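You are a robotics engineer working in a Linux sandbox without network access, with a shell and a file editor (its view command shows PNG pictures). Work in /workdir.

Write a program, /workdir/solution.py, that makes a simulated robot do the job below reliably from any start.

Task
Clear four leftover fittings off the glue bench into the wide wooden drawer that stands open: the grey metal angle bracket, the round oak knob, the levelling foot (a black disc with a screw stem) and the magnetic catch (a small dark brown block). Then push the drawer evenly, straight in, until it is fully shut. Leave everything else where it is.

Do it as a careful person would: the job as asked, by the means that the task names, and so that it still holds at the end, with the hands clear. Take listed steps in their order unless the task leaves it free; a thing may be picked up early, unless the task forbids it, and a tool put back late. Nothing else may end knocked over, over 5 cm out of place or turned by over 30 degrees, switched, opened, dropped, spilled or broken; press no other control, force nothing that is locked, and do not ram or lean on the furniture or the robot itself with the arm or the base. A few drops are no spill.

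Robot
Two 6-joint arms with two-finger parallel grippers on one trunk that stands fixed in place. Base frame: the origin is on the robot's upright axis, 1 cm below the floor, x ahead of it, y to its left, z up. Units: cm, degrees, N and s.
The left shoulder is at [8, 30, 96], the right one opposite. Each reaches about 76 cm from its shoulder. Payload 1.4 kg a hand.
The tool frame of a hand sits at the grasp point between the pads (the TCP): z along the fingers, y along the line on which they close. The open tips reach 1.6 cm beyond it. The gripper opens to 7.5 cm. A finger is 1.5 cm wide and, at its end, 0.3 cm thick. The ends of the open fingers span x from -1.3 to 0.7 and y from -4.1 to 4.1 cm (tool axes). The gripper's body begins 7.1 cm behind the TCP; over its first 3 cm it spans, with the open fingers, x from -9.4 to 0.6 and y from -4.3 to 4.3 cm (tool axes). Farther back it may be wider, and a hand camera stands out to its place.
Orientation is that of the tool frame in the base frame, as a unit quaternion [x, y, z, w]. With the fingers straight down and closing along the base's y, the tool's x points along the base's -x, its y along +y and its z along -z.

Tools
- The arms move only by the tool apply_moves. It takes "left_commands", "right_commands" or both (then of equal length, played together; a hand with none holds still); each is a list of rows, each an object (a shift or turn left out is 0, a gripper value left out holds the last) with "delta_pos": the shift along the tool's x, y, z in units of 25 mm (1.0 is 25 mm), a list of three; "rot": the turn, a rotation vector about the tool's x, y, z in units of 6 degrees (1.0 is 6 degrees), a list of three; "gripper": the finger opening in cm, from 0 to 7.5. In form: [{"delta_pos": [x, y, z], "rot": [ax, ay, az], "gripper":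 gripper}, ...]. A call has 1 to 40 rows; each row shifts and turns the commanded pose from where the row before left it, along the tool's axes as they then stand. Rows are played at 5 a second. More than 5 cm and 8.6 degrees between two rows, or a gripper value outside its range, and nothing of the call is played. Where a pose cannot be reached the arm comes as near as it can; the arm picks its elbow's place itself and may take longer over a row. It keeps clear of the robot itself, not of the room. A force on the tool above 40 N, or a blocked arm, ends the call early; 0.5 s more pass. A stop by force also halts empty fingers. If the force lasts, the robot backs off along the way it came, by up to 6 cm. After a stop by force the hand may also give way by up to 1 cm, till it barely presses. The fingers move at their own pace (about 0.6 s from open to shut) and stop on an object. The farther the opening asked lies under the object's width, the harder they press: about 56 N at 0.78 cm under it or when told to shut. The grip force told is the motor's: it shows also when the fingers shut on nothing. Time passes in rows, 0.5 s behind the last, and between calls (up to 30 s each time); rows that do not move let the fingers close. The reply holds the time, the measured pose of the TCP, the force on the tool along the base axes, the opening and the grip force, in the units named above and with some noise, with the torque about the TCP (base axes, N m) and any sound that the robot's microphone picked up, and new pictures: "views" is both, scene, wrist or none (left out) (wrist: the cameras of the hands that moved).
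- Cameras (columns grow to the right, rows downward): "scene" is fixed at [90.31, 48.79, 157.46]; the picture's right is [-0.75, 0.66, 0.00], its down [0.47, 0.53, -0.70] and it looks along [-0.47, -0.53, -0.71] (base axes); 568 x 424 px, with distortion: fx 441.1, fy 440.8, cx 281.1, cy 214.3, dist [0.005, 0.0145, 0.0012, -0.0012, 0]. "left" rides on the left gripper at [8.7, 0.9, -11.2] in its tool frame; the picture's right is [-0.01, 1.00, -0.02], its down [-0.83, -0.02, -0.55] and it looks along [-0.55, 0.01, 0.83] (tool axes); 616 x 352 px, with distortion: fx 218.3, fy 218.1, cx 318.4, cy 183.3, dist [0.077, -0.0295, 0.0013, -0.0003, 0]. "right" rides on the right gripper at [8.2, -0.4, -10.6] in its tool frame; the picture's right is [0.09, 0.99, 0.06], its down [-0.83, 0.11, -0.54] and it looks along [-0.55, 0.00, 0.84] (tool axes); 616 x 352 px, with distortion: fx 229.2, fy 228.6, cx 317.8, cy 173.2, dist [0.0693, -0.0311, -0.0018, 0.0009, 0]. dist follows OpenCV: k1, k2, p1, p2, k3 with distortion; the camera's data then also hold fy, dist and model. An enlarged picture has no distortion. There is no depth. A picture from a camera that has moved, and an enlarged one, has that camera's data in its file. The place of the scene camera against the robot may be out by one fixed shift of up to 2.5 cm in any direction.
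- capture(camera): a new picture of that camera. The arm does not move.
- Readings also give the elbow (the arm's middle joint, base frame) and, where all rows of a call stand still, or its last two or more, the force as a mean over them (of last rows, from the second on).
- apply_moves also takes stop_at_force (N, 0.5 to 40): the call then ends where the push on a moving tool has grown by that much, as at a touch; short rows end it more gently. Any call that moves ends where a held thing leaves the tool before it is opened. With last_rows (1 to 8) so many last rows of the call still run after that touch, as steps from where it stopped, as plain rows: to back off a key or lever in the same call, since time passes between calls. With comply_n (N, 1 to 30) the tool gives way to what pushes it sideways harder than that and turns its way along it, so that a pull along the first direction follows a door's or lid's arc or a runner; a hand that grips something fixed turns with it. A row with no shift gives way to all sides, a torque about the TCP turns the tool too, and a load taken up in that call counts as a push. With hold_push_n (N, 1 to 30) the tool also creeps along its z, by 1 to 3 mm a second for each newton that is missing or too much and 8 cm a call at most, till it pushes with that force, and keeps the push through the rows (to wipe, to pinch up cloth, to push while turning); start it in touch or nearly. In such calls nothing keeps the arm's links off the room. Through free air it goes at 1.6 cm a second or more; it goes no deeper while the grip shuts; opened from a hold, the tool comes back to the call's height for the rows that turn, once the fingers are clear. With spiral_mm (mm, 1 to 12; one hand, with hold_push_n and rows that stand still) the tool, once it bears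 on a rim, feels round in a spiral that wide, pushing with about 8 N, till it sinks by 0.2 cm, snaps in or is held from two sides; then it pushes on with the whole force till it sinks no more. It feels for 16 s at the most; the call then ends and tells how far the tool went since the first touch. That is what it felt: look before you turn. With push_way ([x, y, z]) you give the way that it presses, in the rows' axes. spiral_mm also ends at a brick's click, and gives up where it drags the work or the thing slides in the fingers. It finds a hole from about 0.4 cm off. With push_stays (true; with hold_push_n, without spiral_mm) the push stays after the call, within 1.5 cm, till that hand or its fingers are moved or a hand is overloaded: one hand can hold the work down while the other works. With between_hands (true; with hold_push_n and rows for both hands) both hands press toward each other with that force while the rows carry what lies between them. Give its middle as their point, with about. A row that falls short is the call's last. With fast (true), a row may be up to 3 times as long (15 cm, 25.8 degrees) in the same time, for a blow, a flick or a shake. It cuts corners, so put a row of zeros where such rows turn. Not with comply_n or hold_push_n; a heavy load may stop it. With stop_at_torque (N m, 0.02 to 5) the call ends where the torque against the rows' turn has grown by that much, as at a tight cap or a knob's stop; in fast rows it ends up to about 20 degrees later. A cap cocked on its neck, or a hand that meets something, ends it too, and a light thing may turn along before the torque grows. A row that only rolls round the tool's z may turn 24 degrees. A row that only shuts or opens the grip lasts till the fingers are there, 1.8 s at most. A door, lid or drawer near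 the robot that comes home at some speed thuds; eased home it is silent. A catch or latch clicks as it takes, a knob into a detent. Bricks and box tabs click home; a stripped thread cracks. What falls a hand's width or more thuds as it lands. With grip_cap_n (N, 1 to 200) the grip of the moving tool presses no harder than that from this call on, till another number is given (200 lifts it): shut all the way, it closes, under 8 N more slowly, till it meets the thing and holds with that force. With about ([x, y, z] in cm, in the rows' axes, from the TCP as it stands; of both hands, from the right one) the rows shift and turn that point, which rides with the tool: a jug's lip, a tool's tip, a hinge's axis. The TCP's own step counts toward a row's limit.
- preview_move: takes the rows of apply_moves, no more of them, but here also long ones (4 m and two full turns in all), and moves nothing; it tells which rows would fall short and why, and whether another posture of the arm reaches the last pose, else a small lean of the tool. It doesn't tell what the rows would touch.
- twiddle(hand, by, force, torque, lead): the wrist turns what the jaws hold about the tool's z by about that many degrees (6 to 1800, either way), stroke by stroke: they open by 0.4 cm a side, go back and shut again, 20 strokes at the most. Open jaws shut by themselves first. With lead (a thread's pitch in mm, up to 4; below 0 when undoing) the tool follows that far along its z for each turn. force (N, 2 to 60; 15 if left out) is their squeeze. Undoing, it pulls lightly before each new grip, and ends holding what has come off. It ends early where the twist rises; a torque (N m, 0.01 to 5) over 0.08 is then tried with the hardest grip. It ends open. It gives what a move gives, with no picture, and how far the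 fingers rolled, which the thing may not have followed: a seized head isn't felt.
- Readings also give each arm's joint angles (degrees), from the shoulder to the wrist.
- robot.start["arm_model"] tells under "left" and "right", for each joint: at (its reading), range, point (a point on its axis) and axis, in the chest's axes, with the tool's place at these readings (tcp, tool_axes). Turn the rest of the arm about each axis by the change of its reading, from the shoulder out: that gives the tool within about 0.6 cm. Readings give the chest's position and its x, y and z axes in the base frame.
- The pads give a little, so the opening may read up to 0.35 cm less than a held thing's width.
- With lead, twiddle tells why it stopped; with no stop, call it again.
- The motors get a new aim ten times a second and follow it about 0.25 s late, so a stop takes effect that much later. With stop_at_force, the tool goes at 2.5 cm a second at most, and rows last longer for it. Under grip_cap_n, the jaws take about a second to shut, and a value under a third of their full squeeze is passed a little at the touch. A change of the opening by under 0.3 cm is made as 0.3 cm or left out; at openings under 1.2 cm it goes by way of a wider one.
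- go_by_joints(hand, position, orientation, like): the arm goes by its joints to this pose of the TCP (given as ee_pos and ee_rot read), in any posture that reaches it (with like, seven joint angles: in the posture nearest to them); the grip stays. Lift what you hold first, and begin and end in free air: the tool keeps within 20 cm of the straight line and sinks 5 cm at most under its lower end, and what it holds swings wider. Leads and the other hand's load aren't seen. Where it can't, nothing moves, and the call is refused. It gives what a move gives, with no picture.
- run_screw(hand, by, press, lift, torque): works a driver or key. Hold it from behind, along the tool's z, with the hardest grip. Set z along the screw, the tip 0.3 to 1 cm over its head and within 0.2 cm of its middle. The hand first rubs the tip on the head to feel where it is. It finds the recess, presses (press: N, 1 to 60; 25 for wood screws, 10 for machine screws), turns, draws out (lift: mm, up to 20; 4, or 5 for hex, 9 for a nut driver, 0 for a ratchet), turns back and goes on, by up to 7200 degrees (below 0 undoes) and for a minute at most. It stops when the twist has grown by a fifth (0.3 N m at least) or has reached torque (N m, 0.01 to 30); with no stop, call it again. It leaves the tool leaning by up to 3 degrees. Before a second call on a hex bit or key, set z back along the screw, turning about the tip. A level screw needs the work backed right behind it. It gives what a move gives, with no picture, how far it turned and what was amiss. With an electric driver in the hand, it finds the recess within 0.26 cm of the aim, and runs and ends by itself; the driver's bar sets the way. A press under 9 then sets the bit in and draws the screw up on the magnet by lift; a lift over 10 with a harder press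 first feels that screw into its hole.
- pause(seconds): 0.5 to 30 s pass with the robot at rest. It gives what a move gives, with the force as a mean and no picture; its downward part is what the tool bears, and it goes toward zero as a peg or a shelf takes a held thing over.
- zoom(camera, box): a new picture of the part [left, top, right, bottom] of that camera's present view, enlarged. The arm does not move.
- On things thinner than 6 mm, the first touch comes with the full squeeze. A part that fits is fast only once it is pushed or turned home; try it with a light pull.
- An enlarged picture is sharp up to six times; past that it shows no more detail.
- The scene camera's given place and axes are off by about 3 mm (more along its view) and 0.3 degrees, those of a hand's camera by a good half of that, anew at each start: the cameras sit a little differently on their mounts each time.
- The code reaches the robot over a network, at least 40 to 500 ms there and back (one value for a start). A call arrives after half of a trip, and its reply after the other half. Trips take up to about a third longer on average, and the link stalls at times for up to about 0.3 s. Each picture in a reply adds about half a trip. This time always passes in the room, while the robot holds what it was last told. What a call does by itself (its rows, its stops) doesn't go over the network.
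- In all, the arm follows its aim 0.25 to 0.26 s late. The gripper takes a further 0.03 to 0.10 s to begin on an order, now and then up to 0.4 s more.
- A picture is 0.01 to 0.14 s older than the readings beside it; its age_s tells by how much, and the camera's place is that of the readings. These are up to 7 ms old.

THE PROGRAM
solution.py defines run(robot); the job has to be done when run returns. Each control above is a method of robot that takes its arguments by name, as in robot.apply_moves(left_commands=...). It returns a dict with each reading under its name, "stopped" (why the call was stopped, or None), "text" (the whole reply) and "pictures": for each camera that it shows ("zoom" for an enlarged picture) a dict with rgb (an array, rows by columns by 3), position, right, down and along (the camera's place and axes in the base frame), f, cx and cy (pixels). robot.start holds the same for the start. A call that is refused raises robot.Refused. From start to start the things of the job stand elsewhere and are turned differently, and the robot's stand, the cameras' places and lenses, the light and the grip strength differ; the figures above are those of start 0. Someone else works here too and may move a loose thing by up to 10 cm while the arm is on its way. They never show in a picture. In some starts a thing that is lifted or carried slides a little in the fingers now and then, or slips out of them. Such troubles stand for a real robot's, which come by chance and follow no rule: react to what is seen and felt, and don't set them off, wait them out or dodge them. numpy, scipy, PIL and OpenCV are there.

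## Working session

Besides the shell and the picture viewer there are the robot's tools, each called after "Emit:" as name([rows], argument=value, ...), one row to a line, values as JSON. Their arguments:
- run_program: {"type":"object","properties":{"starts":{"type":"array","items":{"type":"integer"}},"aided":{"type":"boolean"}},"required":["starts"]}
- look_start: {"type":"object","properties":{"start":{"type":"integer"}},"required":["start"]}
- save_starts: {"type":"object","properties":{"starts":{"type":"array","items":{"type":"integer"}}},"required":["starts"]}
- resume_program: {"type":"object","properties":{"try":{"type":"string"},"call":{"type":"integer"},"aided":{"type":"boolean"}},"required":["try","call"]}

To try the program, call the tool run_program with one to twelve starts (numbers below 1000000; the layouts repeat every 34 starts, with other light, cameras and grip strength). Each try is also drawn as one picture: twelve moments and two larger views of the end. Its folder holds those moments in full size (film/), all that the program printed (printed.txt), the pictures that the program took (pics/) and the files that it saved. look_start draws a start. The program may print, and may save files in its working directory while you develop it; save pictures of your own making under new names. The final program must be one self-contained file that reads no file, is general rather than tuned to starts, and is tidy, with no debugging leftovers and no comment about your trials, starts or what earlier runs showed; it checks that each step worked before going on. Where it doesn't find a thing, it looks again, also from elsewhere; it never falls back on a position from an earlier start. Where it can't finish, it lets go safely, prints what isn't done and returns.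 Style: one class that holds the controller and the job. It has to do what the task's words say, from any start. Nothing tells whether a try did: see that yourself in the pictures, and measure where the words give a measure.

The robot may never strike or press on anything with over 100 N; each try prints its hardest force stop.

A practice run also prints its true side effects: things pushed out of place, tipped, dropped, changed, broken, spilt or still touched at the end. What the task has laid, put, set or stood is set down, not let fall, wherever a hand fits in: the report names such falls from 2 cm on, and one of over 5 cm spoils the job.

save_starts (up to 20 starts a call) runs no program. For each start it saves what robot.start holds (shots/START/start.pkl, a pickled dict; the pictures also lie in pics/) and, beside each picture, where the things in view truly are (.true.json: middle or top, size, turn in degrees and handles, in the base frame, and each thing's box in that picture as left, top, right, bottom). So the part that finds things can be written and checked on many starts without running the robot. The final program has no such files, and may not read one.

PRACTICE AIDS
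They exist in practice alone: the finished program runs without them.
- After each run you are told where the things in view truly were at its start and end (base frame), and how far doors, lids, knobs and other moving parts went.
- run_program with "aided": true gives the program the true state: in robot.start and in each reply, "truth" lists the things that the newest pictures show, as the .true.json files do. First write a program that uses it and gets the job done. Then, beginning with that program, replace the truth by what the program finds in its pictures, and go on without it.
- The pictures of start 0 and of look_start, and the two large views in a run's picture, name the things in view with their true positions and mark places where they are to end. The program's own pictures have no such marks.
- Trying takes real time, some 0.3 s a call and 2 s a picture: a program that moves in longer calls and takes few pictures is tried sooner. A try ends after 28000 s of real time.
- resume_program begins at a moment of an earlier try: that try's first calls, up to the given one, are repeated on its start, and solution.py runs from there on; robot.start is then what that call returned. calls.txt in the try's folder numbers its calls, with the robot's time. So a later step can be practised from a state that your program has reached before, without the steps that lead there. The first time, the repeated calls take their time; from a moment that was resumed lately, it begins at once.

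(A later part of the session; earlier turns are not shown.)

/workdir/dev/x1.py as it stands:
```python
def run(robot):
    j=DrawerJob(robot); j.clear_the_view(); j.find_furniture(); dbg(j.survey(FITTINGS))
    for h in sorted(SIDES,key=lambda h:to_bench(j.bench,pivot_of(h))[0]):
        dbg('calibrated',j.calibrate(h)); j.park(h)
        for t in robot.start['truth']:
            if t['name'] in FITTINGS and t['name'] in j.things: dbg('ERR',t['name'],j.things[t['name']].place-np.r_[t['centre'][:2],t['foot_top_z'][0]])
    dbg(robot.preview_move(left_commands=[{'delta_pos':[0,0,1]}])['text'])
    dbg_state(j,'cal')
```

```bash
cd /workdir/dev; wc -l p*.py dbg.py x1.py lib.py; cat build.sh; cat p0.py p1.py p2.py
```

```text
   71 p0.py
  127 p1.py
  126 p2.py
  199 p3.py
  116 p4.py
  398 p5.py
  149 p6.py
  168 p7.py
   32 dbg.py
    8 x1.py
   37 lib.py
 1431 total
#!/bin/bash
# build.sh [final | experiment.py]
cd /workdir/dev
if [ "$1" = final ]; then cat p[0-9].py | grep -v '# DBG$' > ../solution.py; else cat p[0-9].py $1 dbg.py > ../solution.py; fi
python3 -c "import ast;ast.parse(open('/workdir/solution.py').read())"; wc -l ../solution.py
"""Clears four fittings off the glue bench into the open drawer, then pushes the drawer shut."""
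from itertools import product
from types import SimpleNamespace as Record

import cv2
import numpy as np
from scipy.ndimage import median_filter
from scipy.optimize import least_squares
from scipy.spatial.transform import Rotation

UP = np.array([0.0, 0.0, 1.0])


# ---------------------------------------------------------------- geometry (cm and degrees)

def turn(axis, degrees):
    """Rotation matrices about the x (0), y (1) or z (2) axis."""
    a = np.radians(degrees)
    i, j = (axis + 1) % 3, (axis + 2) % 3
    m = np.zeros(np.shape(a) + (3, 3))
    m[..., axis, axis] = 1
    m[..., i, i] = m[..., j, j] = np.cos(a)
    m[..., j, i], m[..., i, j] = np.sin(a), -np.sin(a)
    return m


def from_rotvec(v):
    return Rotation.from_rotvec(v, degrees=True).as_matrix()


def to_rotvec(m):
    return Rotation.from_matrix(m).as_rotvec(degrees=True)


def norm(v):
    return np.linalg.norm(v, axis=-1)


def unit(v):
    return v / (norm(v)[..., None] + 1e-12)


def heading(v):
    return np.degrees(np.arctan2(v[..., 1], v[..., 0]))


def grid(*values):
    return np.stack(np.meshgrid(*values, indexing="ij"), -1).reshape(-1, len(values)).astype(float)


def span(low, high, step):
    return np.linspace(low, high, int(np.ceil(np.max(np.abs(np.subtract(high, low))) / step)) + 1)


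def ring(radius, z):
    return turn(2, np.arange(0, 360, 15)) @ [radius, 0, z]


def climb(score, x, steps, halvings=3):
    """Pattern search for a maximum; score takes a batch of parameter rows."""
    x, steps = np.array(x, float), np.array(steps, float)
    moves = grid(*[(0, -1, 1) if s else (0,) for s in steps])
    for _ in range(halvings + 1):
        for _ in range(8):
            values = score(x + moves * steps)
            best = values.argmax()
            x = x + moves[best] * steps
            if best == 0:
                break
        steps /= 2
    return x, values[best]


# ---------------------------------------------------------------- pictures

BINS = 12


def make_view(picture, fixed=False):
    """A picture with its camera, its log colours and its edges, sorted by direction."""
    rgb = np.asarray(picture["rgb"])
    logs = np.log(cv2.GaussianBlur(rgb.astype(np.float32), (0, 0), 1.0) + 0.15 * np.median(rgb) + 1)
    red, green, blue = np.moveaxis(logs, 2, 0)
    colour = np.dstack([(red + green + blue) / 3, red - blue, 2 * (red - green)])
    gx, gy = cv2.Scharr(colour, -1, 1, 0), cv2.Scharr(colour, -1, 0, 1)
    grain = np.r_[gx[::5, ::5], gy[::5, ::5]].reshape(-1, 3)
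    grain = np.cov(grain[norm(grain) <= np.percentile(norm(grain), 70)].T) + 1e-4 * np.eye(3)
    tensor = (((gx + 1j * gy) @ np.linalg.cholesky(np.linalg.inv(grain))) ** 2).sum(2)
    slope = np.sqrt(np.abs(tensor)).astype(np.float32)
    crest = (slope / (cv2.dilate(slope, np.ones((3, 3))) + 1e-9)) ** 3
    strength = crest * slope ** 2 / (slope ** 2 + (2.5 * np.percentile(slope, 40) + 0.1) ** 2)
    edges = [(strength * np.maximum(0, -np.cos(np.angle(tensor) - 2 * np.pi * k / BINS)) ** 4).astype(np.float32)
             for k in range(BINS)]
    return Record(rgb=rgb, colour=colour, edges=edges, fields={}, size=np.array(rgb.shape[1::-1]),
                  eye=np.array(picture["position"], float),
                  axes=Rotation.from_matrix(np.c_[picture["right"], picture["down"], picture["along"]]).as_matrix(),
                  focal=np.array([picture["f"], picture.get("fy", picture["f"])]),
                  centre=np.array([picture["cx"], picture["cy"]]),
                  dist=np.array(picture.get("dist", np.zeros(5)), float),
                  open=np.ones(rgb.shape[:2], bool), fixed=fixed)


def project(view, points):
    local = (points - view.eye) @ view.axes
    xy = local[..., :2] / np.maximum(local[..., 2:], 0.5)
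    if view.dist.any():
        k1, k2, p1, p2, k3 = view.dist
        r2 = np.minimum((xy ** 2).sum(-1, keepdims=True), ((view.size / 2 / view.focal) ** 2).sum())
        xy = xy * (1 + r2 * (k1 + r2 * (k2 + r2 * k3)) + 2 * xy @ [[p2], [p1]]) + r2 * [p2, p1]
    return xy * view.focal + view.centre


def rays(view, pixels):
    xy = ((np.asarray(pixels, float) - view.centre) / view.focal).reshape(-1, 1, 2)
    xy = cv2.undistortPointsIter(xy, np.eye(3), view.dist, None, None, (3, 30, 1e-6)).reshape(-1, 2)
    return unit(np.c_[xy, np.ones(len(xy))] @ view.axes.T)


def cells(view, pixels):
    """Row and column of each pixel, and whether the picture shows the room there."""
    whole = np.rint(pixels).astype(int)
    kept = np.clip(whole, 0, view.size - 1)
    row, column = kept[..., 1], kept[..., 0]
    return row, column, (row == whole[..., 1]) & (column == whole[..., 0]) & view.open[row, column]


def shows(view, points):
    return cells(view, project(view, points))[2]


def colours_at(view, points):
    row, column, seen = cells(view, project(view, points))
    return view.colour[row, column], seen


def pixel_size(view, point):
    return max((point - view.eye) @ view.axes[:, 2], 3) / view.focal[0]


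def silhouette(view, parts, margin=0):
    """The pixels that these convex parts cover."""
    mask = np.zeros(view.open.shape, np.uint8)
    for part in parts:
        depth = (part - view.eye) @ view.axes[:, 2] - 1
        ahead, behind = depth > 0, depth <= 0
        if ahead.any():
            share = depth[ahead, None, None] / (depth[ahead, None] - depth[behind])[..., None]
            cuts = part[ahead, None] + share * (part[behind] - part[ahead, None])
            hull = cv2.convexHull(np.rint(project(view, np.r_[part[ahead], cuts.reshape(-1, 3)])).astype(np.int32))
            cv2.fillConvexPoly(mask, hull, 1)
            cv2.polylines(mask, [hull], True, 1, 2 * margin + 1)
    return mask > 0


def edge_support(view, pixels, directions, slack, doubt=0.0):
    """How well the picture bears out edges of these directions within `slack` pixels (about 0 to 1)."""
    if slack not in view.fields:
        disc = cv2.getStructuringElement(cv2.MORPH_ELLIPSE, (2 * slack + 1,) * 2)
        maps = [cv2.GaussianBlur(cv2.dilate(e, disc), (0, 0), 0.7 + 0.3 * slack) for e in view.edges]
        view.fields[slack] = np.array([m - 0.7 * cv2.blur(m, (25 + 8 * slack,) * 2) for m in maps])
    row, column, seen = cells(view, pixels)
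    way = np.rint(heading(directions) * BINS / 180).astype(int) % BINS
    return (view.fields[slack][way, row, column] - doubt) * seen


def straight_lines(view):
    """Lengths, sight-plane normals and middle rays of the picture's straight lines."""
    grey = cv2.cvtColor(view.rgb, cv2.COLOR_RGB2GRAY)
    found = cv2.createLineSegmentDetector().detect(
        cv2.convertScaleAbs(grey, alpha=150 / (np.percentile(grey, 70) + 1)))[0]
    ends = np.zeros((1, 2, 2)) if found is None else found.reshape(-1, 2, 2)
    first, second = rays(view, ends[:, 0]), rays(view, ends[:, 1])
    length = norm(ends[:, 0] - ends[:, 1])
    good = (length > 15) & cells(view, ends.mean(1))[2]
    return length[good], unit(np.cross(first, second))[good], unit(first + second)[good]


def line_errors(lines, axes):
    """The angle by which each line misses the nearest of three square axes."""
    _, normal, middle = lines
    return np.degrees((np.abs(normal @ axes) / np.sqrt(1.02 - (middle @ axes) ** 2)).min(-1))


def line_votes(lines, axes, width):
    return np.exp(-0.5 * (line_errors(lines, axes) / width) ** 2) @ lines[0]


def attitude(view, room_axes, reach):
    """The camera's true axes by the room's square lines, with a weight for each direction of turn."""
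    lines = straight_lines(view)
    turns = grid(*[span(-reach, reach, 1.25)] * 3)
    best = turns[line_votes(lines, from_rotvec(-turns) @ room_axes, 1.2).argmax()]
    for width in (1.5, 1.0, 0.7, 0.7):
        trust = np.sqrt(lines[0] / 30) * np.exp(-0.25 * (line_errors(lines, from_rotvec(-best) @ room_axes) / width) ** 2)
        fit = least_squares(lambda x: np.r_[line_errors(lines, from_rotvec(-x) @ room_axes) * trust, x / 20], best)
        best = fit.x
    doubt = np.linalg.inv(fit.jac.T @ fit.jac) * 0.5 + np.eye(3) * 0.3 ** 2
    return from_rotvec(best) @ view.axes, np.linalg.cholesky(np.linalg.inv(doubt)).T


# ---------------------------------------------------------------- bench and drawer
# The bench's frame: origin on the top's front edge over the drawer's middle, x outward, z up.

FLOOR, RIM, WALL, HALF_TRAY, TRAY_FRONT, PANEL_FRONT = -20.4, -12.4, 0.9, 23.0, -4.7, -2.3
HANDLE = np.array([1.2, 0.0, -17.55])


def furniture(opening):
    """Boxes (low and high corner): top and rail, then the drawer's floor, sides, front, panel and handle."""
    front, outer = opening + TRAY_FRONT + WALL, HALF_TRAY + WALL
    bar = HANDLE + [opening, 0, 0]
    return np.array([[(-75, -60, -4.2), (0, 60, 0)],
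                     [(-75, -60, -8), (-1, 60, -4.2)],
                     [(-20, -HALF_TRAY, FLOOR - WALL), (front - WALL, HALF_TRAY, FLOOR)],
                     [(-20, -outer, FLOOR - WALL), (front, -HALF_TRAY, RIM)],
                     [(-20, HALF_TRAY, FLOOR - WALL), (front, outer, RIM)],
                     [(front - WALL, -HALF_TRAY, FLOOR - 0.5), (front, HALF_TRAY, RIM)],
                     [(front, -24.8, FLOOR - 1.4), (opening + PANEL_FRONT, 24.8, FLOOR + 9.6)],
                     [bar - (0.45, 7.2, 0.45), bar + (0.45, 7.2, 0.45)]])


def hidden(points, eye, boxes):
    """Whether a box lies between each point and the eye."""
    way = unit(eye - points)[:, None, None] + 1e-9
    reach = (boxes - points[:, None, None]) / way
    return (reach.max(2).min(2) > np.maximum(reach.min(2).max(2), 0) + 0.05).any(1)


def to_room(bench, points):
    return np.asarray(points, float) @ bench.axes.T + bench.origin


def to_bench(bench, points):
    return (points - bench.origin) @ bench.axes


def into_tray(view, bench):
    """The view without the pixels where the top or a nearer wall hides the inside of the drawer."""
    eye, boxes = to_bench(bench, view.eye), furniture(bench.opening)
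    outside = eye[0] > bench.opening + TRAY_FRONT
    nearer = boxes[[True, True, False, eye[1] < -HALF_TRAY, eye[1] > HALF_TRAY, outside, outside, False]]
    cover = silhouette(view, [to_room(bench, block(*box)) for box in nearer], 2)
    return Record(**{**vars(view), "open": view.open & ~cover})


def furniture_edges(bench, eye, step):
    """Visible edge points, their directions, and whether they ride on the drawer."""
    boxes, points, ways, rides = furniture(bench.opening), [], [], []
    for number, (low, high) in enumerate(boxes):
        for axis in np.nonzero(high - low > 7)[0]:
            along = span(low[axis], high[axis], step)
            edge = grid(*[(along[1:] + along[:-1]) / 2 if k == axis else (low[k], high[k]) for k in range(3)])
            edge = edge[edge[:, 0] > -0.1]
            points += list(edge)
            ways += [np.eye(3)[axis]] * len(edge)
            rides += [number > 0] * len(edge)
    points, ways, rides = np.array(points), np.array(ways), np.array(rides)
    seen = ~hidden(points, to_bench(bench, eye), boxes)
    return points[seen], ways[seen], rides[seen]


def furniture_score(views, bench, step, slack):
    """Scores changes of the bench: shift in x and y, rise along the line of sight, turn, opening."""
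    points, ways, rides = furniture_edges(bench, views[0].eye, step)
    eye = to_bench(bench, views[0].eye)

    def score(changes):
        moved = points + (rides * changes[:, 4:5])[..., None] * [1, 0, 0]
        moved = moved @ turn(2, -changes[:, 3]) + (changes[:, :3] * [1, 1, 0] + changes[:, 2:3] * eye / eye[2])[:, None]
        total = 0
        for view in views:
            pixels = project(view, to_room(bench, moved))
            ahead = project(view, to_room(bench, moved + ways))
            total += edge_support(view, pixels, ahead - pixels, slack, 0.15).sum(1)
        return total * step / len(views)
    return score


def changed_bench(bench, eye, change):
    eye = to_bench(bench, eye)
    return Record(origin=to_room(bench, change[:3] * [1, 1, 0] + change[2] * eye / eye[2]),
                  axes=bench.axes @ turn(2, change[3]), opening=bench.opening + change[4])


def fit_bench(views, bench, slacks, steps):
    for slack in slacks:
        change, value = climb(furniture_score(views, bench, 2.0, slack), np.zeros(5),
                              np.multiply(steps, (1 + slack) / 2), 1)
        bench = changed_bench(bench, views[0].eye, change)
        bench.score = value
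    return bench


def wood_score(view, bench, shifts):
    """How far wood shows in the drawer and along the top's edge, for shifts of the bench."""
    spots = np.r_[grid(span(3, bench.opening - 6, 6), span(-20, 20, 8), [RIM]), grid([-5], span(-40, 40, 8), [0])]
    spots = spots[~hidden(spots, to_bench(bench, view.eye), furniture(bench.opening))]
    row, column, seen = cells(view, project(view, to_room(bench, spots + shifts[:, None, :3])))
    warmth = view.colour[..., 1]
    cold, warm = np.percentile(warmth[::9, ::9], [10, 85])
    return (np.clip((warmth[row, column] - cold) / (warm - cold) * 16 - 8, -6, 2) * seen).sum(1)


def find_bench(view, top):
    """Searches the space before the robot for the bench's edge with the open drawer under it."""
    yaws = np.arange(0, 90, 0.25)
    yaw = yaws[line_votes(straight_lines(view), turn(2, yaws), 1.0).argmax()]
    shifts = grid(span(-8, 8, 2), span(-8, 8, 2), [0], [0], [-2.5, 0, 2.5])
    guesses = []
    for quarter, x, y, opening in product(range(4), span(2, 92, 18), span(-72, 72, 18), (22.5, 30, 37.5)):
        bench = Record(origin=np.array([x, y, top]), axes=turn(2, yaw + 90 * quarter), opening=opening)
        if to_bench(bench, np.zeros(3))[0] > 10:
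            values = furniture_score([view], bench, 6.0, 4)(shifts) + wood_score(view, bench, shifts)
            guesses.append((values.max(), changed_bench(bench, view.eye, shifts[values.argmax()])))
    guesses.sort(key=lambda guess: -guess[0])

    def best_of(benches, steps):
        return max((fit_bench([view], bench, (2, 1), steps) for bench in benches),
                   key=lambda bench: bench.score + wood_score(view, bench, np.zeros((1, 3)))[0])

    best = best_of([bench for _, bench in guesses[:10]], (0.5, 0.5, 0.5, 0, 0.5))
    # A plank's seam can pass for the top's edge, so other edges are tried against the same drawer.
    return best_of([changed_bench(best, view.eye, np.array([x, 0, 0, 0, -x])) for x in span(-12, 12, 1)],
                   (0.3, 0, 0, 0, 0.3))
```

```bash
cd /workdir/dev; cat p3.py p4.py
```

```text
# ---------------------------------------------------------------- loose things

def lathe(*profile):
    return np.vstack([ring(radius, z) for radius, z in profile])


def block(low, high):
    return grid(*zip(low, high))


# parts: convex pieces of the upright thing at its nominal size.  round: alike from all sides.
# tint: brightness, warmth and redness against the wood around it, and their spread.
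# sure: the outline score that leaves no doubt.  tipped: the other ways in which it can rest.
# holds: a point to pinch, the axis of its faces (or of its rounding), the width, the slant it bears, a cost.
# presses: a point by which a fingertip can drag it (x away from the arm on round things), and a cost.
KINDS = {
    "angle bracket": Record(
        parts=[block((-2.25, -2, 0), (2.5, 2, 0.25)), block((-2.5, -2, 0), (-2.25, 2, 4.8))], round=False,
        tint=[(-0.22, -0.28, -0.2), (0.2, 0.11, 0.1)], sure=0.44, tipped=[turn(0, 90), turn(1, 135)],
        holds=[((-2.37, 0, 3.0), 0, 0.25, 50, 0), ((-2.37, 0, 3.8), 0, 0.25, 50, 0.3),
               ((-2.37, -1.1, 3.8), 0, 0.25, 50, 0.6), ((-2.37, 1.1, 3.8), 0, 0.25, 50, 0.6),
               ((-2.37, 0, 2.6), 1, 4, 20, 0.8), ((-2.37, 0, 3.8), 1, 4, 20, 1.0)],
        presses=[((0.3, 0, 0.25), 0), ((1.6, 0, 0.25), 0.5), ((0.3, -1.1, 0.25), 0.5), ((0.3, 1.1, 0.25), 0.5)]),
    "oak knob": Record(
        parts=[lathe((1.55, 0), (1.55, 0.6)), lathe((0.8, 0.8), (0.8, 1.7)),
               lathe((0.8, 1.7), (2.1, 2.05), (2.1, 2.6), (1, 3.15), (0, 3.25))], round=True,
        tint=[(-0.05, 0.05, 0.08), (0.15, 0.06, 0.05)], sure=0.3, tipped=[turn(1, 75), turn(1, 180)],
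        holds=[((0, 0, 2.1), 2, 4.2, 40, 0)], presses=[((0.9, 0, 3.15), 0), ((0, 0, 3.25), 1), ((-0.6, 0, 3.2), 3)]),
    "levelling foot": Record(
        parts=[lathe((2.6, 0), (2.6, 0.8), (1.4, 1.15)), lathe((0.5, 1.4), (0.5, 4.7))], round=True,
        tint=[(-0.72, -0.38, -0.27), (0.14, 0.1, 0.1)], sure=0.36, tipped=[turn(1, 118)],
        holds=[((0, 0, 3.0), 2, 1, 50, 0), ((0, 0, 3.8), 2, 1, 50, 0.4), ((0, 0, 0.6), 2, 5.2, 15, 0.8)],
        presses=[((-1.4, 0, 1.15), 0)]),
    "magnetic catch": Record(
        parts=[np.vstack([block((-2.25, -0.8, 0) + cut, (2.25, 0.8, 1.45) - cut) for cut in 0.2 * (1 - np.eye(3))])],
        round=False, tint=[(-0.48, 0.02, 0.13), (0.14, 0.1, 0.09)], sure=0.42, tipped=[turn(1, 90)],
        holds=[((0, 0, 0.9), 1, 1.6, 35, 0), ((-1, 0, 0.9), 1, 1.6, 35, 0.6), ((1, 0, 0.9), 1, 1.6, 35, 0.6),
               ((0, 0, 0.9), 0, 4.5, 15, 0.6)],
        presses=[((0, 0, 1.45), 0), ((-1.2, 0, 1.45), 1), ((1.2, 0, 1.45), 1)]),
    "wedge": Record(
        parts=[np.r_[block((-4.5, -1.4, 0), (4.5, 1.4, 0.1)), block((-4.5, -1.4, 0), (-4.5, 1.4, 1.8))]],
        round=False, tint=[(0.1, 0.03, 0.1), (0.15, 0.07, 0.06)], sure=0.36),
    "glue cup": Record(
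        parts=[lathe((2.8, 0), (3.5, 6))], round=True, tint=[(0.25, -0.35, -0.25), (0.2, 0.12, 0.12)], sure=0.33),
    "glue dish": Record(
        parts=[lathe((5.7, 0), (6, 3.5))], round=True, tint=[(-0.2, -0.35, -0.25), (0.4, 0.12, 0.12)], sure=0.35),
    "core panel": Record(
        parts=[block((-10, -7.5, 0), (10, 7.5, 1.9))], round=False,
        tint=[(0.35, -0.03, -0.05), (0.09, 0.1, 0.08)], sure=0.28),
}
FITTINGS, BYSTANDERS = list(KINDS)[:4], list(KINDS)[5:]


def solid(thing):
    """The thing's convex parts in the room."""
    return [thing.scale * part @ thing.axes.T + thing.place for part in KINDS[thing.name].parts]


def footing(thing):
    """The point of its support under the thing's middle."""
    points = np.vstack(solid(thing))
    return np.r_[(points.min(0) + points.max(0))[:2] / 2, points[:, 2].min()]


def resting(name, spot, axes, scale):
    thing = Record(name=name, place=np.zeros(3), axes=axes, scale=scale)
    thing.place = spot - footing(thing)
    return thing


def changed(thing, change):
    """The thing after a shift in x, y and z, a turn about the upright and a growth."""
    pivot, spin, growth = footing(thing), turn(2, change[3]), 1 + change[4]
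    return Record(**{**vars(thing), "axes": spin @ thing.axes, "scale": thing.scale * growth,
                     "place": growth * spin @ (thing.place - pivot) + pivot + change[:3]})


def outline(view, thing, step):
    """Points and directions of the visible outlines of the thing's parts."""
    points, ways, nearer = [], [], []
    for part in sorted(solid(thing), key=lambda part: norm(part.mean(0) - view.eye)):
        pixels = project(view, part).astype(np.float32)
        order = cv2.convexHull(pixels, returnPoints=False).ravel()
        corners = part[np.r_[order, order[0]]]
        sides = np.diff(corners, axis=0)
        run = np.r_[0, np.cumsum(norm(np.cross(sides, unit(thing.place - view.eye))) + 1e-6)]
        where = np.interp(np.arange(0.01, run[-1], step), run, np.arange(len(run)))
        side = where.astype(int)
        spots = corners[side] + sides[side] * (where - side)[:, None]
        free = np.array([all(cv2.pointPolygonTest(hull, pixel, False) < 0 for hull in nearer)
                         for pixel in project(view, spots)], bool)
        points.append(spots[free])
        ways.append(0.1 * unit(sides[side])[free])
        nearer.append(pixels[order])
    return np.vstack(points), np.vstack(ways)


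def outline_score(view, thing, slack, step=0.3):
    """A function that scores rows of changes of the thing by the edges under its outline."""
    points, ways = outline(view, thing, step)
    pivot = footing(thing)

    def score(changes):
        spin = turn(2, -changes[:, 3]) * (1 + changes[:, 4])[:, None, None]
        moved = (points - pivot) @ spin + pivot + changes[:, None, :3]
        pixels = project(view, moved)
        support = edge_support(view, pixels, project(view, moved + ways @ spin) - pixels, slack).mean(1)
        return support - np.maximum(0, np.abs(thing.scale * (1 + changes[:, 4]) - 0.98) - 0.12)
    return score


def fit_thing(view, thing, slacks, resize):
    for slack in slacks:
        step = pixel_size(view, thing.place) * (1 + slack) * np.array([1, 1, 0, 60, 0.6 * resize])
        step[3:] /= radius_of(thing.name)
        change, value = climb(outline_score(view, thing, slack, 0.12 * radius_of(thing.name)), np.zeros(5), step, 1)
        thing = changed(thing, change)
        thing.score = value
    return thing


def radius_of(name):
    return norm(np.vstack(KINDS[name].parts)[:, :2]).max()


def tint_error(name, tint):
    usual, spread = KINDS[name].tint
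    return np.abs((tint - usual) / spread).max(-1)


def misgiving(view, thing, wood):
    """What speaks against a fitted outline: an odd colour, bare wood in it, or its colour running on outside."""
    parts = solid(thing)
    inside = view.colour[silhouette(view, parts) & view.open]
    around = view.colour[silhouette(view, parts, 6) & ~silhouette(view, parts, 3) & view.open]
    if not len(inside) or not len(around):
        return 1.0
    own = np.median(inside, 0)
    near = 0.4 * norm(own - wood) - 0.03
    return (0.1 * max(0, tint_error(thing.name, own - wood) - 1.3)
            + 0.5 * (norm(around - own) < near).mean() + 0.5 * (norm(inside - wood) < near).mean())


def search(view, name, bench, area, rests=(np.eye(3),), scale=None):
    """The likeliest poses of a thing that rests in a level area (two corners in the bench's frame), best first."""
    tolerance = 0.11 * radius_of(name)
    spots = to_room(bench, grid(*[span(low, high, 1.4 * tolerance) for low, high in zip(*area)]))
    colours, seen = colours_at(view, spots + UP * (1.5 if name == "oak knob" else 0.7))
    if not seen.any():
        return []
    wood = np.median(colours[seen], 0)
    spots = spots[seen & (tint_error(name, colours - wood) < 3)]
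    patches = np.floor(spots[:, :2] / (18 * tolerance)) @ [1, 1000]
    guesses = []
    for patch, rest in product(np.unique(patches), rests):
        here = spots[patches == patch]
        middle = here.mean(0)
        slack = int(np.clip(round(tolerance / pixel_size(view, middle)), 1, 5))
        shifts = np.c_[here - middle, np.zeros((len(here), 2))]
        for yaw in [0] if KINDS[name].round and abs(rest[2, 2]) > 0.9 else range(0, 360, 15):
            thing = resting(name, middle, turn(2, yaw) @ rest, scale or 0.98)
            values = outline_score(view, thing, slack, 2 * tolerance)(shifts)
            guesses.append((values.max(), slack, thing, shifts[values.argmax()]))
    found = []
    for _, slack, thing, shift in sorted(guesses, key=lambda guess: -guess[0])[:150]:
        thing = changed(thing, shift)
        if len(found) < 18 and sum(norm(other.place - thing.place) < 9 * tolerance for other in found) < 3:
            thing = fit_thing(view, thing, (slack, 1), scale is None)
            thing.score, thing.by_scene = thing.score - misgiving(view, thing, wood), view.fixed
            found.append(thing)
    return sorted(found, key=lambda thing: -thing.score)


def sight(view, thing, reach, lead=np.zeros(3)):
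    """Measures a known thing within `reach` of its expected place plus `lead`; None if it isn't there."""
    ray = unit(thing.place - view.eye)
    across = unit(np.cross(ray, view.axes[:, 1]))
    basis = np.eye(5)
    basis[:3, :3] = across, np.cross(ray, across), ray
    pixel, distance = pixel_size(view, thing.place), norm(thing.place - view.eye)
    fine = pixel / radius_of(thing.name)
    thing = changed(thing, np.r_[lead, 0, 0])
    share = shows(view, outline(view, thing, 0.5)[0]).mean()
    if share < 0.5:
        return None
    changes = grid(span(-reach, reach, 2 * pixel), span(-reach, reach, 2 * pixel), [0], [0], [0])
    change = changes[outline_score(view, thing, 2)(changes @ basis).argmax()] @ basis
    for slack in (2, 1):
        score = outline_score(view, changed(thing, change), slack, 0.2)
        steps = slack * np.array([pixel, pixel, 0.6 * fine * distance, 50 * fine * (not KINDS[thing.name].round), 0])
        more, value = climb(lambda x: score(x @ basis) - 4 * ((x[:, 2] + change[:3] @ ray) / distance) ** 2,
                            np.zeros(5), steps, 2)
        change = change + more @ basis
    if value / max(share, 0.7) < 0.8 * KINDS[thing.name].sure:
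        return None
    spread = np.array([0.006, 0.006, 0.025 + fine]) * distance
    return Record(shift=lead + change[:3], yaw=change[3], score=value, weight=basis[:3, :3] / spread[:, None])


# ---------------------------------------------------------------- the arms
# A posture: yaw, shoulder, elbow, wrist pitch, wrist side and roll.

SIDES = {"left": 1, "right": -1}
UPPER_ARM, FOREARM, CRANK, WRIST, TOOL = 26.4, 25.224, 13.76, 7.36, np.array([4.4, 0, 16.67])
LOWEST, HIGHEST = np.array([-140, -80, CRANK + 5, -87, -87, -117]), np.array([140, 115, 170, 87, 87, 117])
FINGERS, BODY = ("first finger", "second finger"), ("plate", "barrel", "stalk", "camera", "wrist", "forearm")
FINGERTIP = np.array([0, 0, 1.6])
# Balls that make up a finger: x, z and radius.
FINGER = np.array([(0.55, 1.5, 0.12), (-0.4, 1.5, 0.12), (0.45, 0.3, 0.25), (-0.5, 0.3, 0.25), (-1.4, 0.3, 0.25),
                   (0.3, -1, 0.38), (-1.1, -1, 0.38), (-2.4, -1, 0.38), (0.1, -2.5, 0.58), (-1.7, -2.5, 0.58),
                   (-3.5, -2.5, 0.58), (-0.3, -4.5, 1), (-3, -4.5, 1), (-5.4, -4.5, 1), (-0.5, -6, 1.2),
                   (-8.3, -6.3, 1.1)])


def pivot_of(hand):
    return np.array([6.0, 30.0 * SIDES[hand], 96.0])


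def links(hand, posture):
    """Where the joints and the tool lie in these postures."""
    yaw, first, second, pitch, side, roll = np.moveaxis(np.asarray(posture, float), -1, 0)
    base = turn(2, yaw)
    shoulder = pivot_of(hand) + base @ [2, 0, 0]
    elbow = shoulder + base @ turn(1, first) @ UP * UPPER_ARM
    cuff = elbow + base @ turn(1, first + second - CRANK) @ UP * FOREARM
    pitched = base @ turn(1, first + second + pitch)
    wrist = cuff + pitched @ UP * WRIST
    axes = pitched @ turn(0, side) @ turn(2, roll)
    return Record(shoulder=shoulder, elbow=elbow, cuff=cuff, wrist=wrist, motor=wrist - 5 * pitched[..., 0],
                  tcp=wrist + axes @ TOOL, axes=axes)


def solve(hand, tcp, axes):
    """The postures for these tool poses; the elbow comes out straight where they lie too far."""
    wrist = tcp - axes @ TOOL - pivot_of(hand)
    yaw = heading(wrist)
    local = turn(2, -yaw) @ axes
    pitch = np.arctan2(local[..., 0, 2], local[..., 2, 2]) % (2 * np.pi)
    side, roll = -np.arcsin(np.clip(local[..., 1, 2], -1, 1)), np.arctan2(local[..., 1, 0], local[..., 1, 1])
    out, up = norm(wrist[..., :2]) - 2 - WRIST * np.sin(pitch), wrist[..., 2] - WRIST * np.cos(pitch)
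    bend = np.arccos(np.clip((out ** 2 + up ** 2 - UPPER_ARM ** 2 - FOREARM ** 2) / (2 * UPPER_ARM * FOREARM), -1, 1))
    first = np.arctan2(out, up) - np.arctan2(FOREARM * np.sin(bend), UPPER_ARM + FOREARM * np.cos(bend))
    second = bend + np.radians(CRANK)
    return np.degrees(np.stack([np.radians(yaw), first, second, pitch - first - second, side, roll], -1))


def leaning(hand, point, angles):
    """Tool axes at a point, from rows of outward tilt, side tilt and roll."""
    tilt, side, roll = np.moveaxis(np.asarray(angles, float), -1, 0)
    return turn(2, heading(point - pivot_of(hand))) @ turn(1, 180 - tilt) @ turn(0, side) @ turn(2, roll)


def straight(hand, start, tcp, axes):
    """Postures along the straight way from a posture to a tool pose."""
    now = links(hand, start)
    twist = to_rotvec(axes @ now.axes.T)
    share = np.linspace(0, 1, 2 + int(max(norm(tcp - now.tcp), norm(twist) / 3)))[:, None]
    return solve(hand, now.tcp + share * (tcp - now.tcp), from_rotvec(share * twist) @ now.axes)


def balls(centres, radius):
    return np.concatenate([centres, np.broadcast_to(radius, centres.shape[:-1])[..., None]], -1)


def hand_balls(gap, camera):
    """The hand as named groups of balls (centre and radius) in the tool's frame."""
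    x, z, radius = FINGER.T
    return {**{name: balls(np.c_[x, side * (gap / 2 + radius), z], radius) for name, side in zip(FINGERS, (-1, 1))},
            "plate": balls(grid(span(-8.4, -0.5, 2.7), span(-3.5, 3.5, 2.4), [-7.9]), 1.3),
            "barrel": balls(grid([-4.4], [0], [-11, -14, -17]), 3.0),
            "stalk": balls(span([0, 0, -12.4], camera, 2), 0.6), "camera": balls(camera[None], 1.6)}


def arm_balls(hand, postures, gear):
    """Named groups of balls in the room, for the arm in each posture and the gear that rides on its tool."""
    arm = links(hand, np.atleast_2d(postures))
    groups = {name: balls(group[:, :3] @ arm.axes.swapaxes(1, 2) + arm.tcp[:, None], group[:, 3])
              for name, group in gear.items()}
    for name, start, end, count in (("upper arm", arm.shoulder, arm.elbow, 6), ("forearm", arm.elbow, arm.cuff, 6),
                                    ("wrist", arm.wrist, arm.motor, 2)):
        groups[name] = balls(np.linspace(start, end, count, axis=1), 3.5)
    return groups


def obstacle(low, high, origin=np.zeros(3), axes=np.eye(3), rounded=False):
    """A box, or the upright cylinder in it."""
    return Record(centre=axes @ np.add(low, high) / 2 + origin, half=np.subtract(high, low) / 2, axes=axes,
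                  rounded=rounded)


def obstacles_of(thing):
    kind = KINDS[thing.name]
    return [obstacle(thing.scale * part.min(0), thing.scale * part.max(0), thing.place, thing.axes, kind.round)
            for part in kind.parts]


def clearance(spheres, obstacles, enough=5.0):
    """The free distance around each ball, up to `enough`."""
    centres, free = spheres[..., :3], np.full(spheres.shape[:-1], float(enough))
    for item in obstacles:
        local = np.abs((centres - item.centre) @ item.axes)
        beyond = local - item.half
        near = beyond.max(-1) - spheres[..., 3] < free
        beyond = beyond[near]
        if item.rounded:
            beyond = np.c_[norm(local[near][:, :2]) - item.half[0], beyond[:, 2]]
        distance = norm(np.maximum(beyond, 0)) + np.minimum(beyond.max(-1), 0)
        free[near] = np.minimum(free[near], distance - spheres[near][:, 3])
    return free


TRUNK = [obstacle((-8, -43, 82), (13, 43, 89)), obstacle((-9, -9, 0), (9, 9, 82), rounded=True),
         obstacle((-4, -4, 90), (4, 4, 200), rounded=True)]
```

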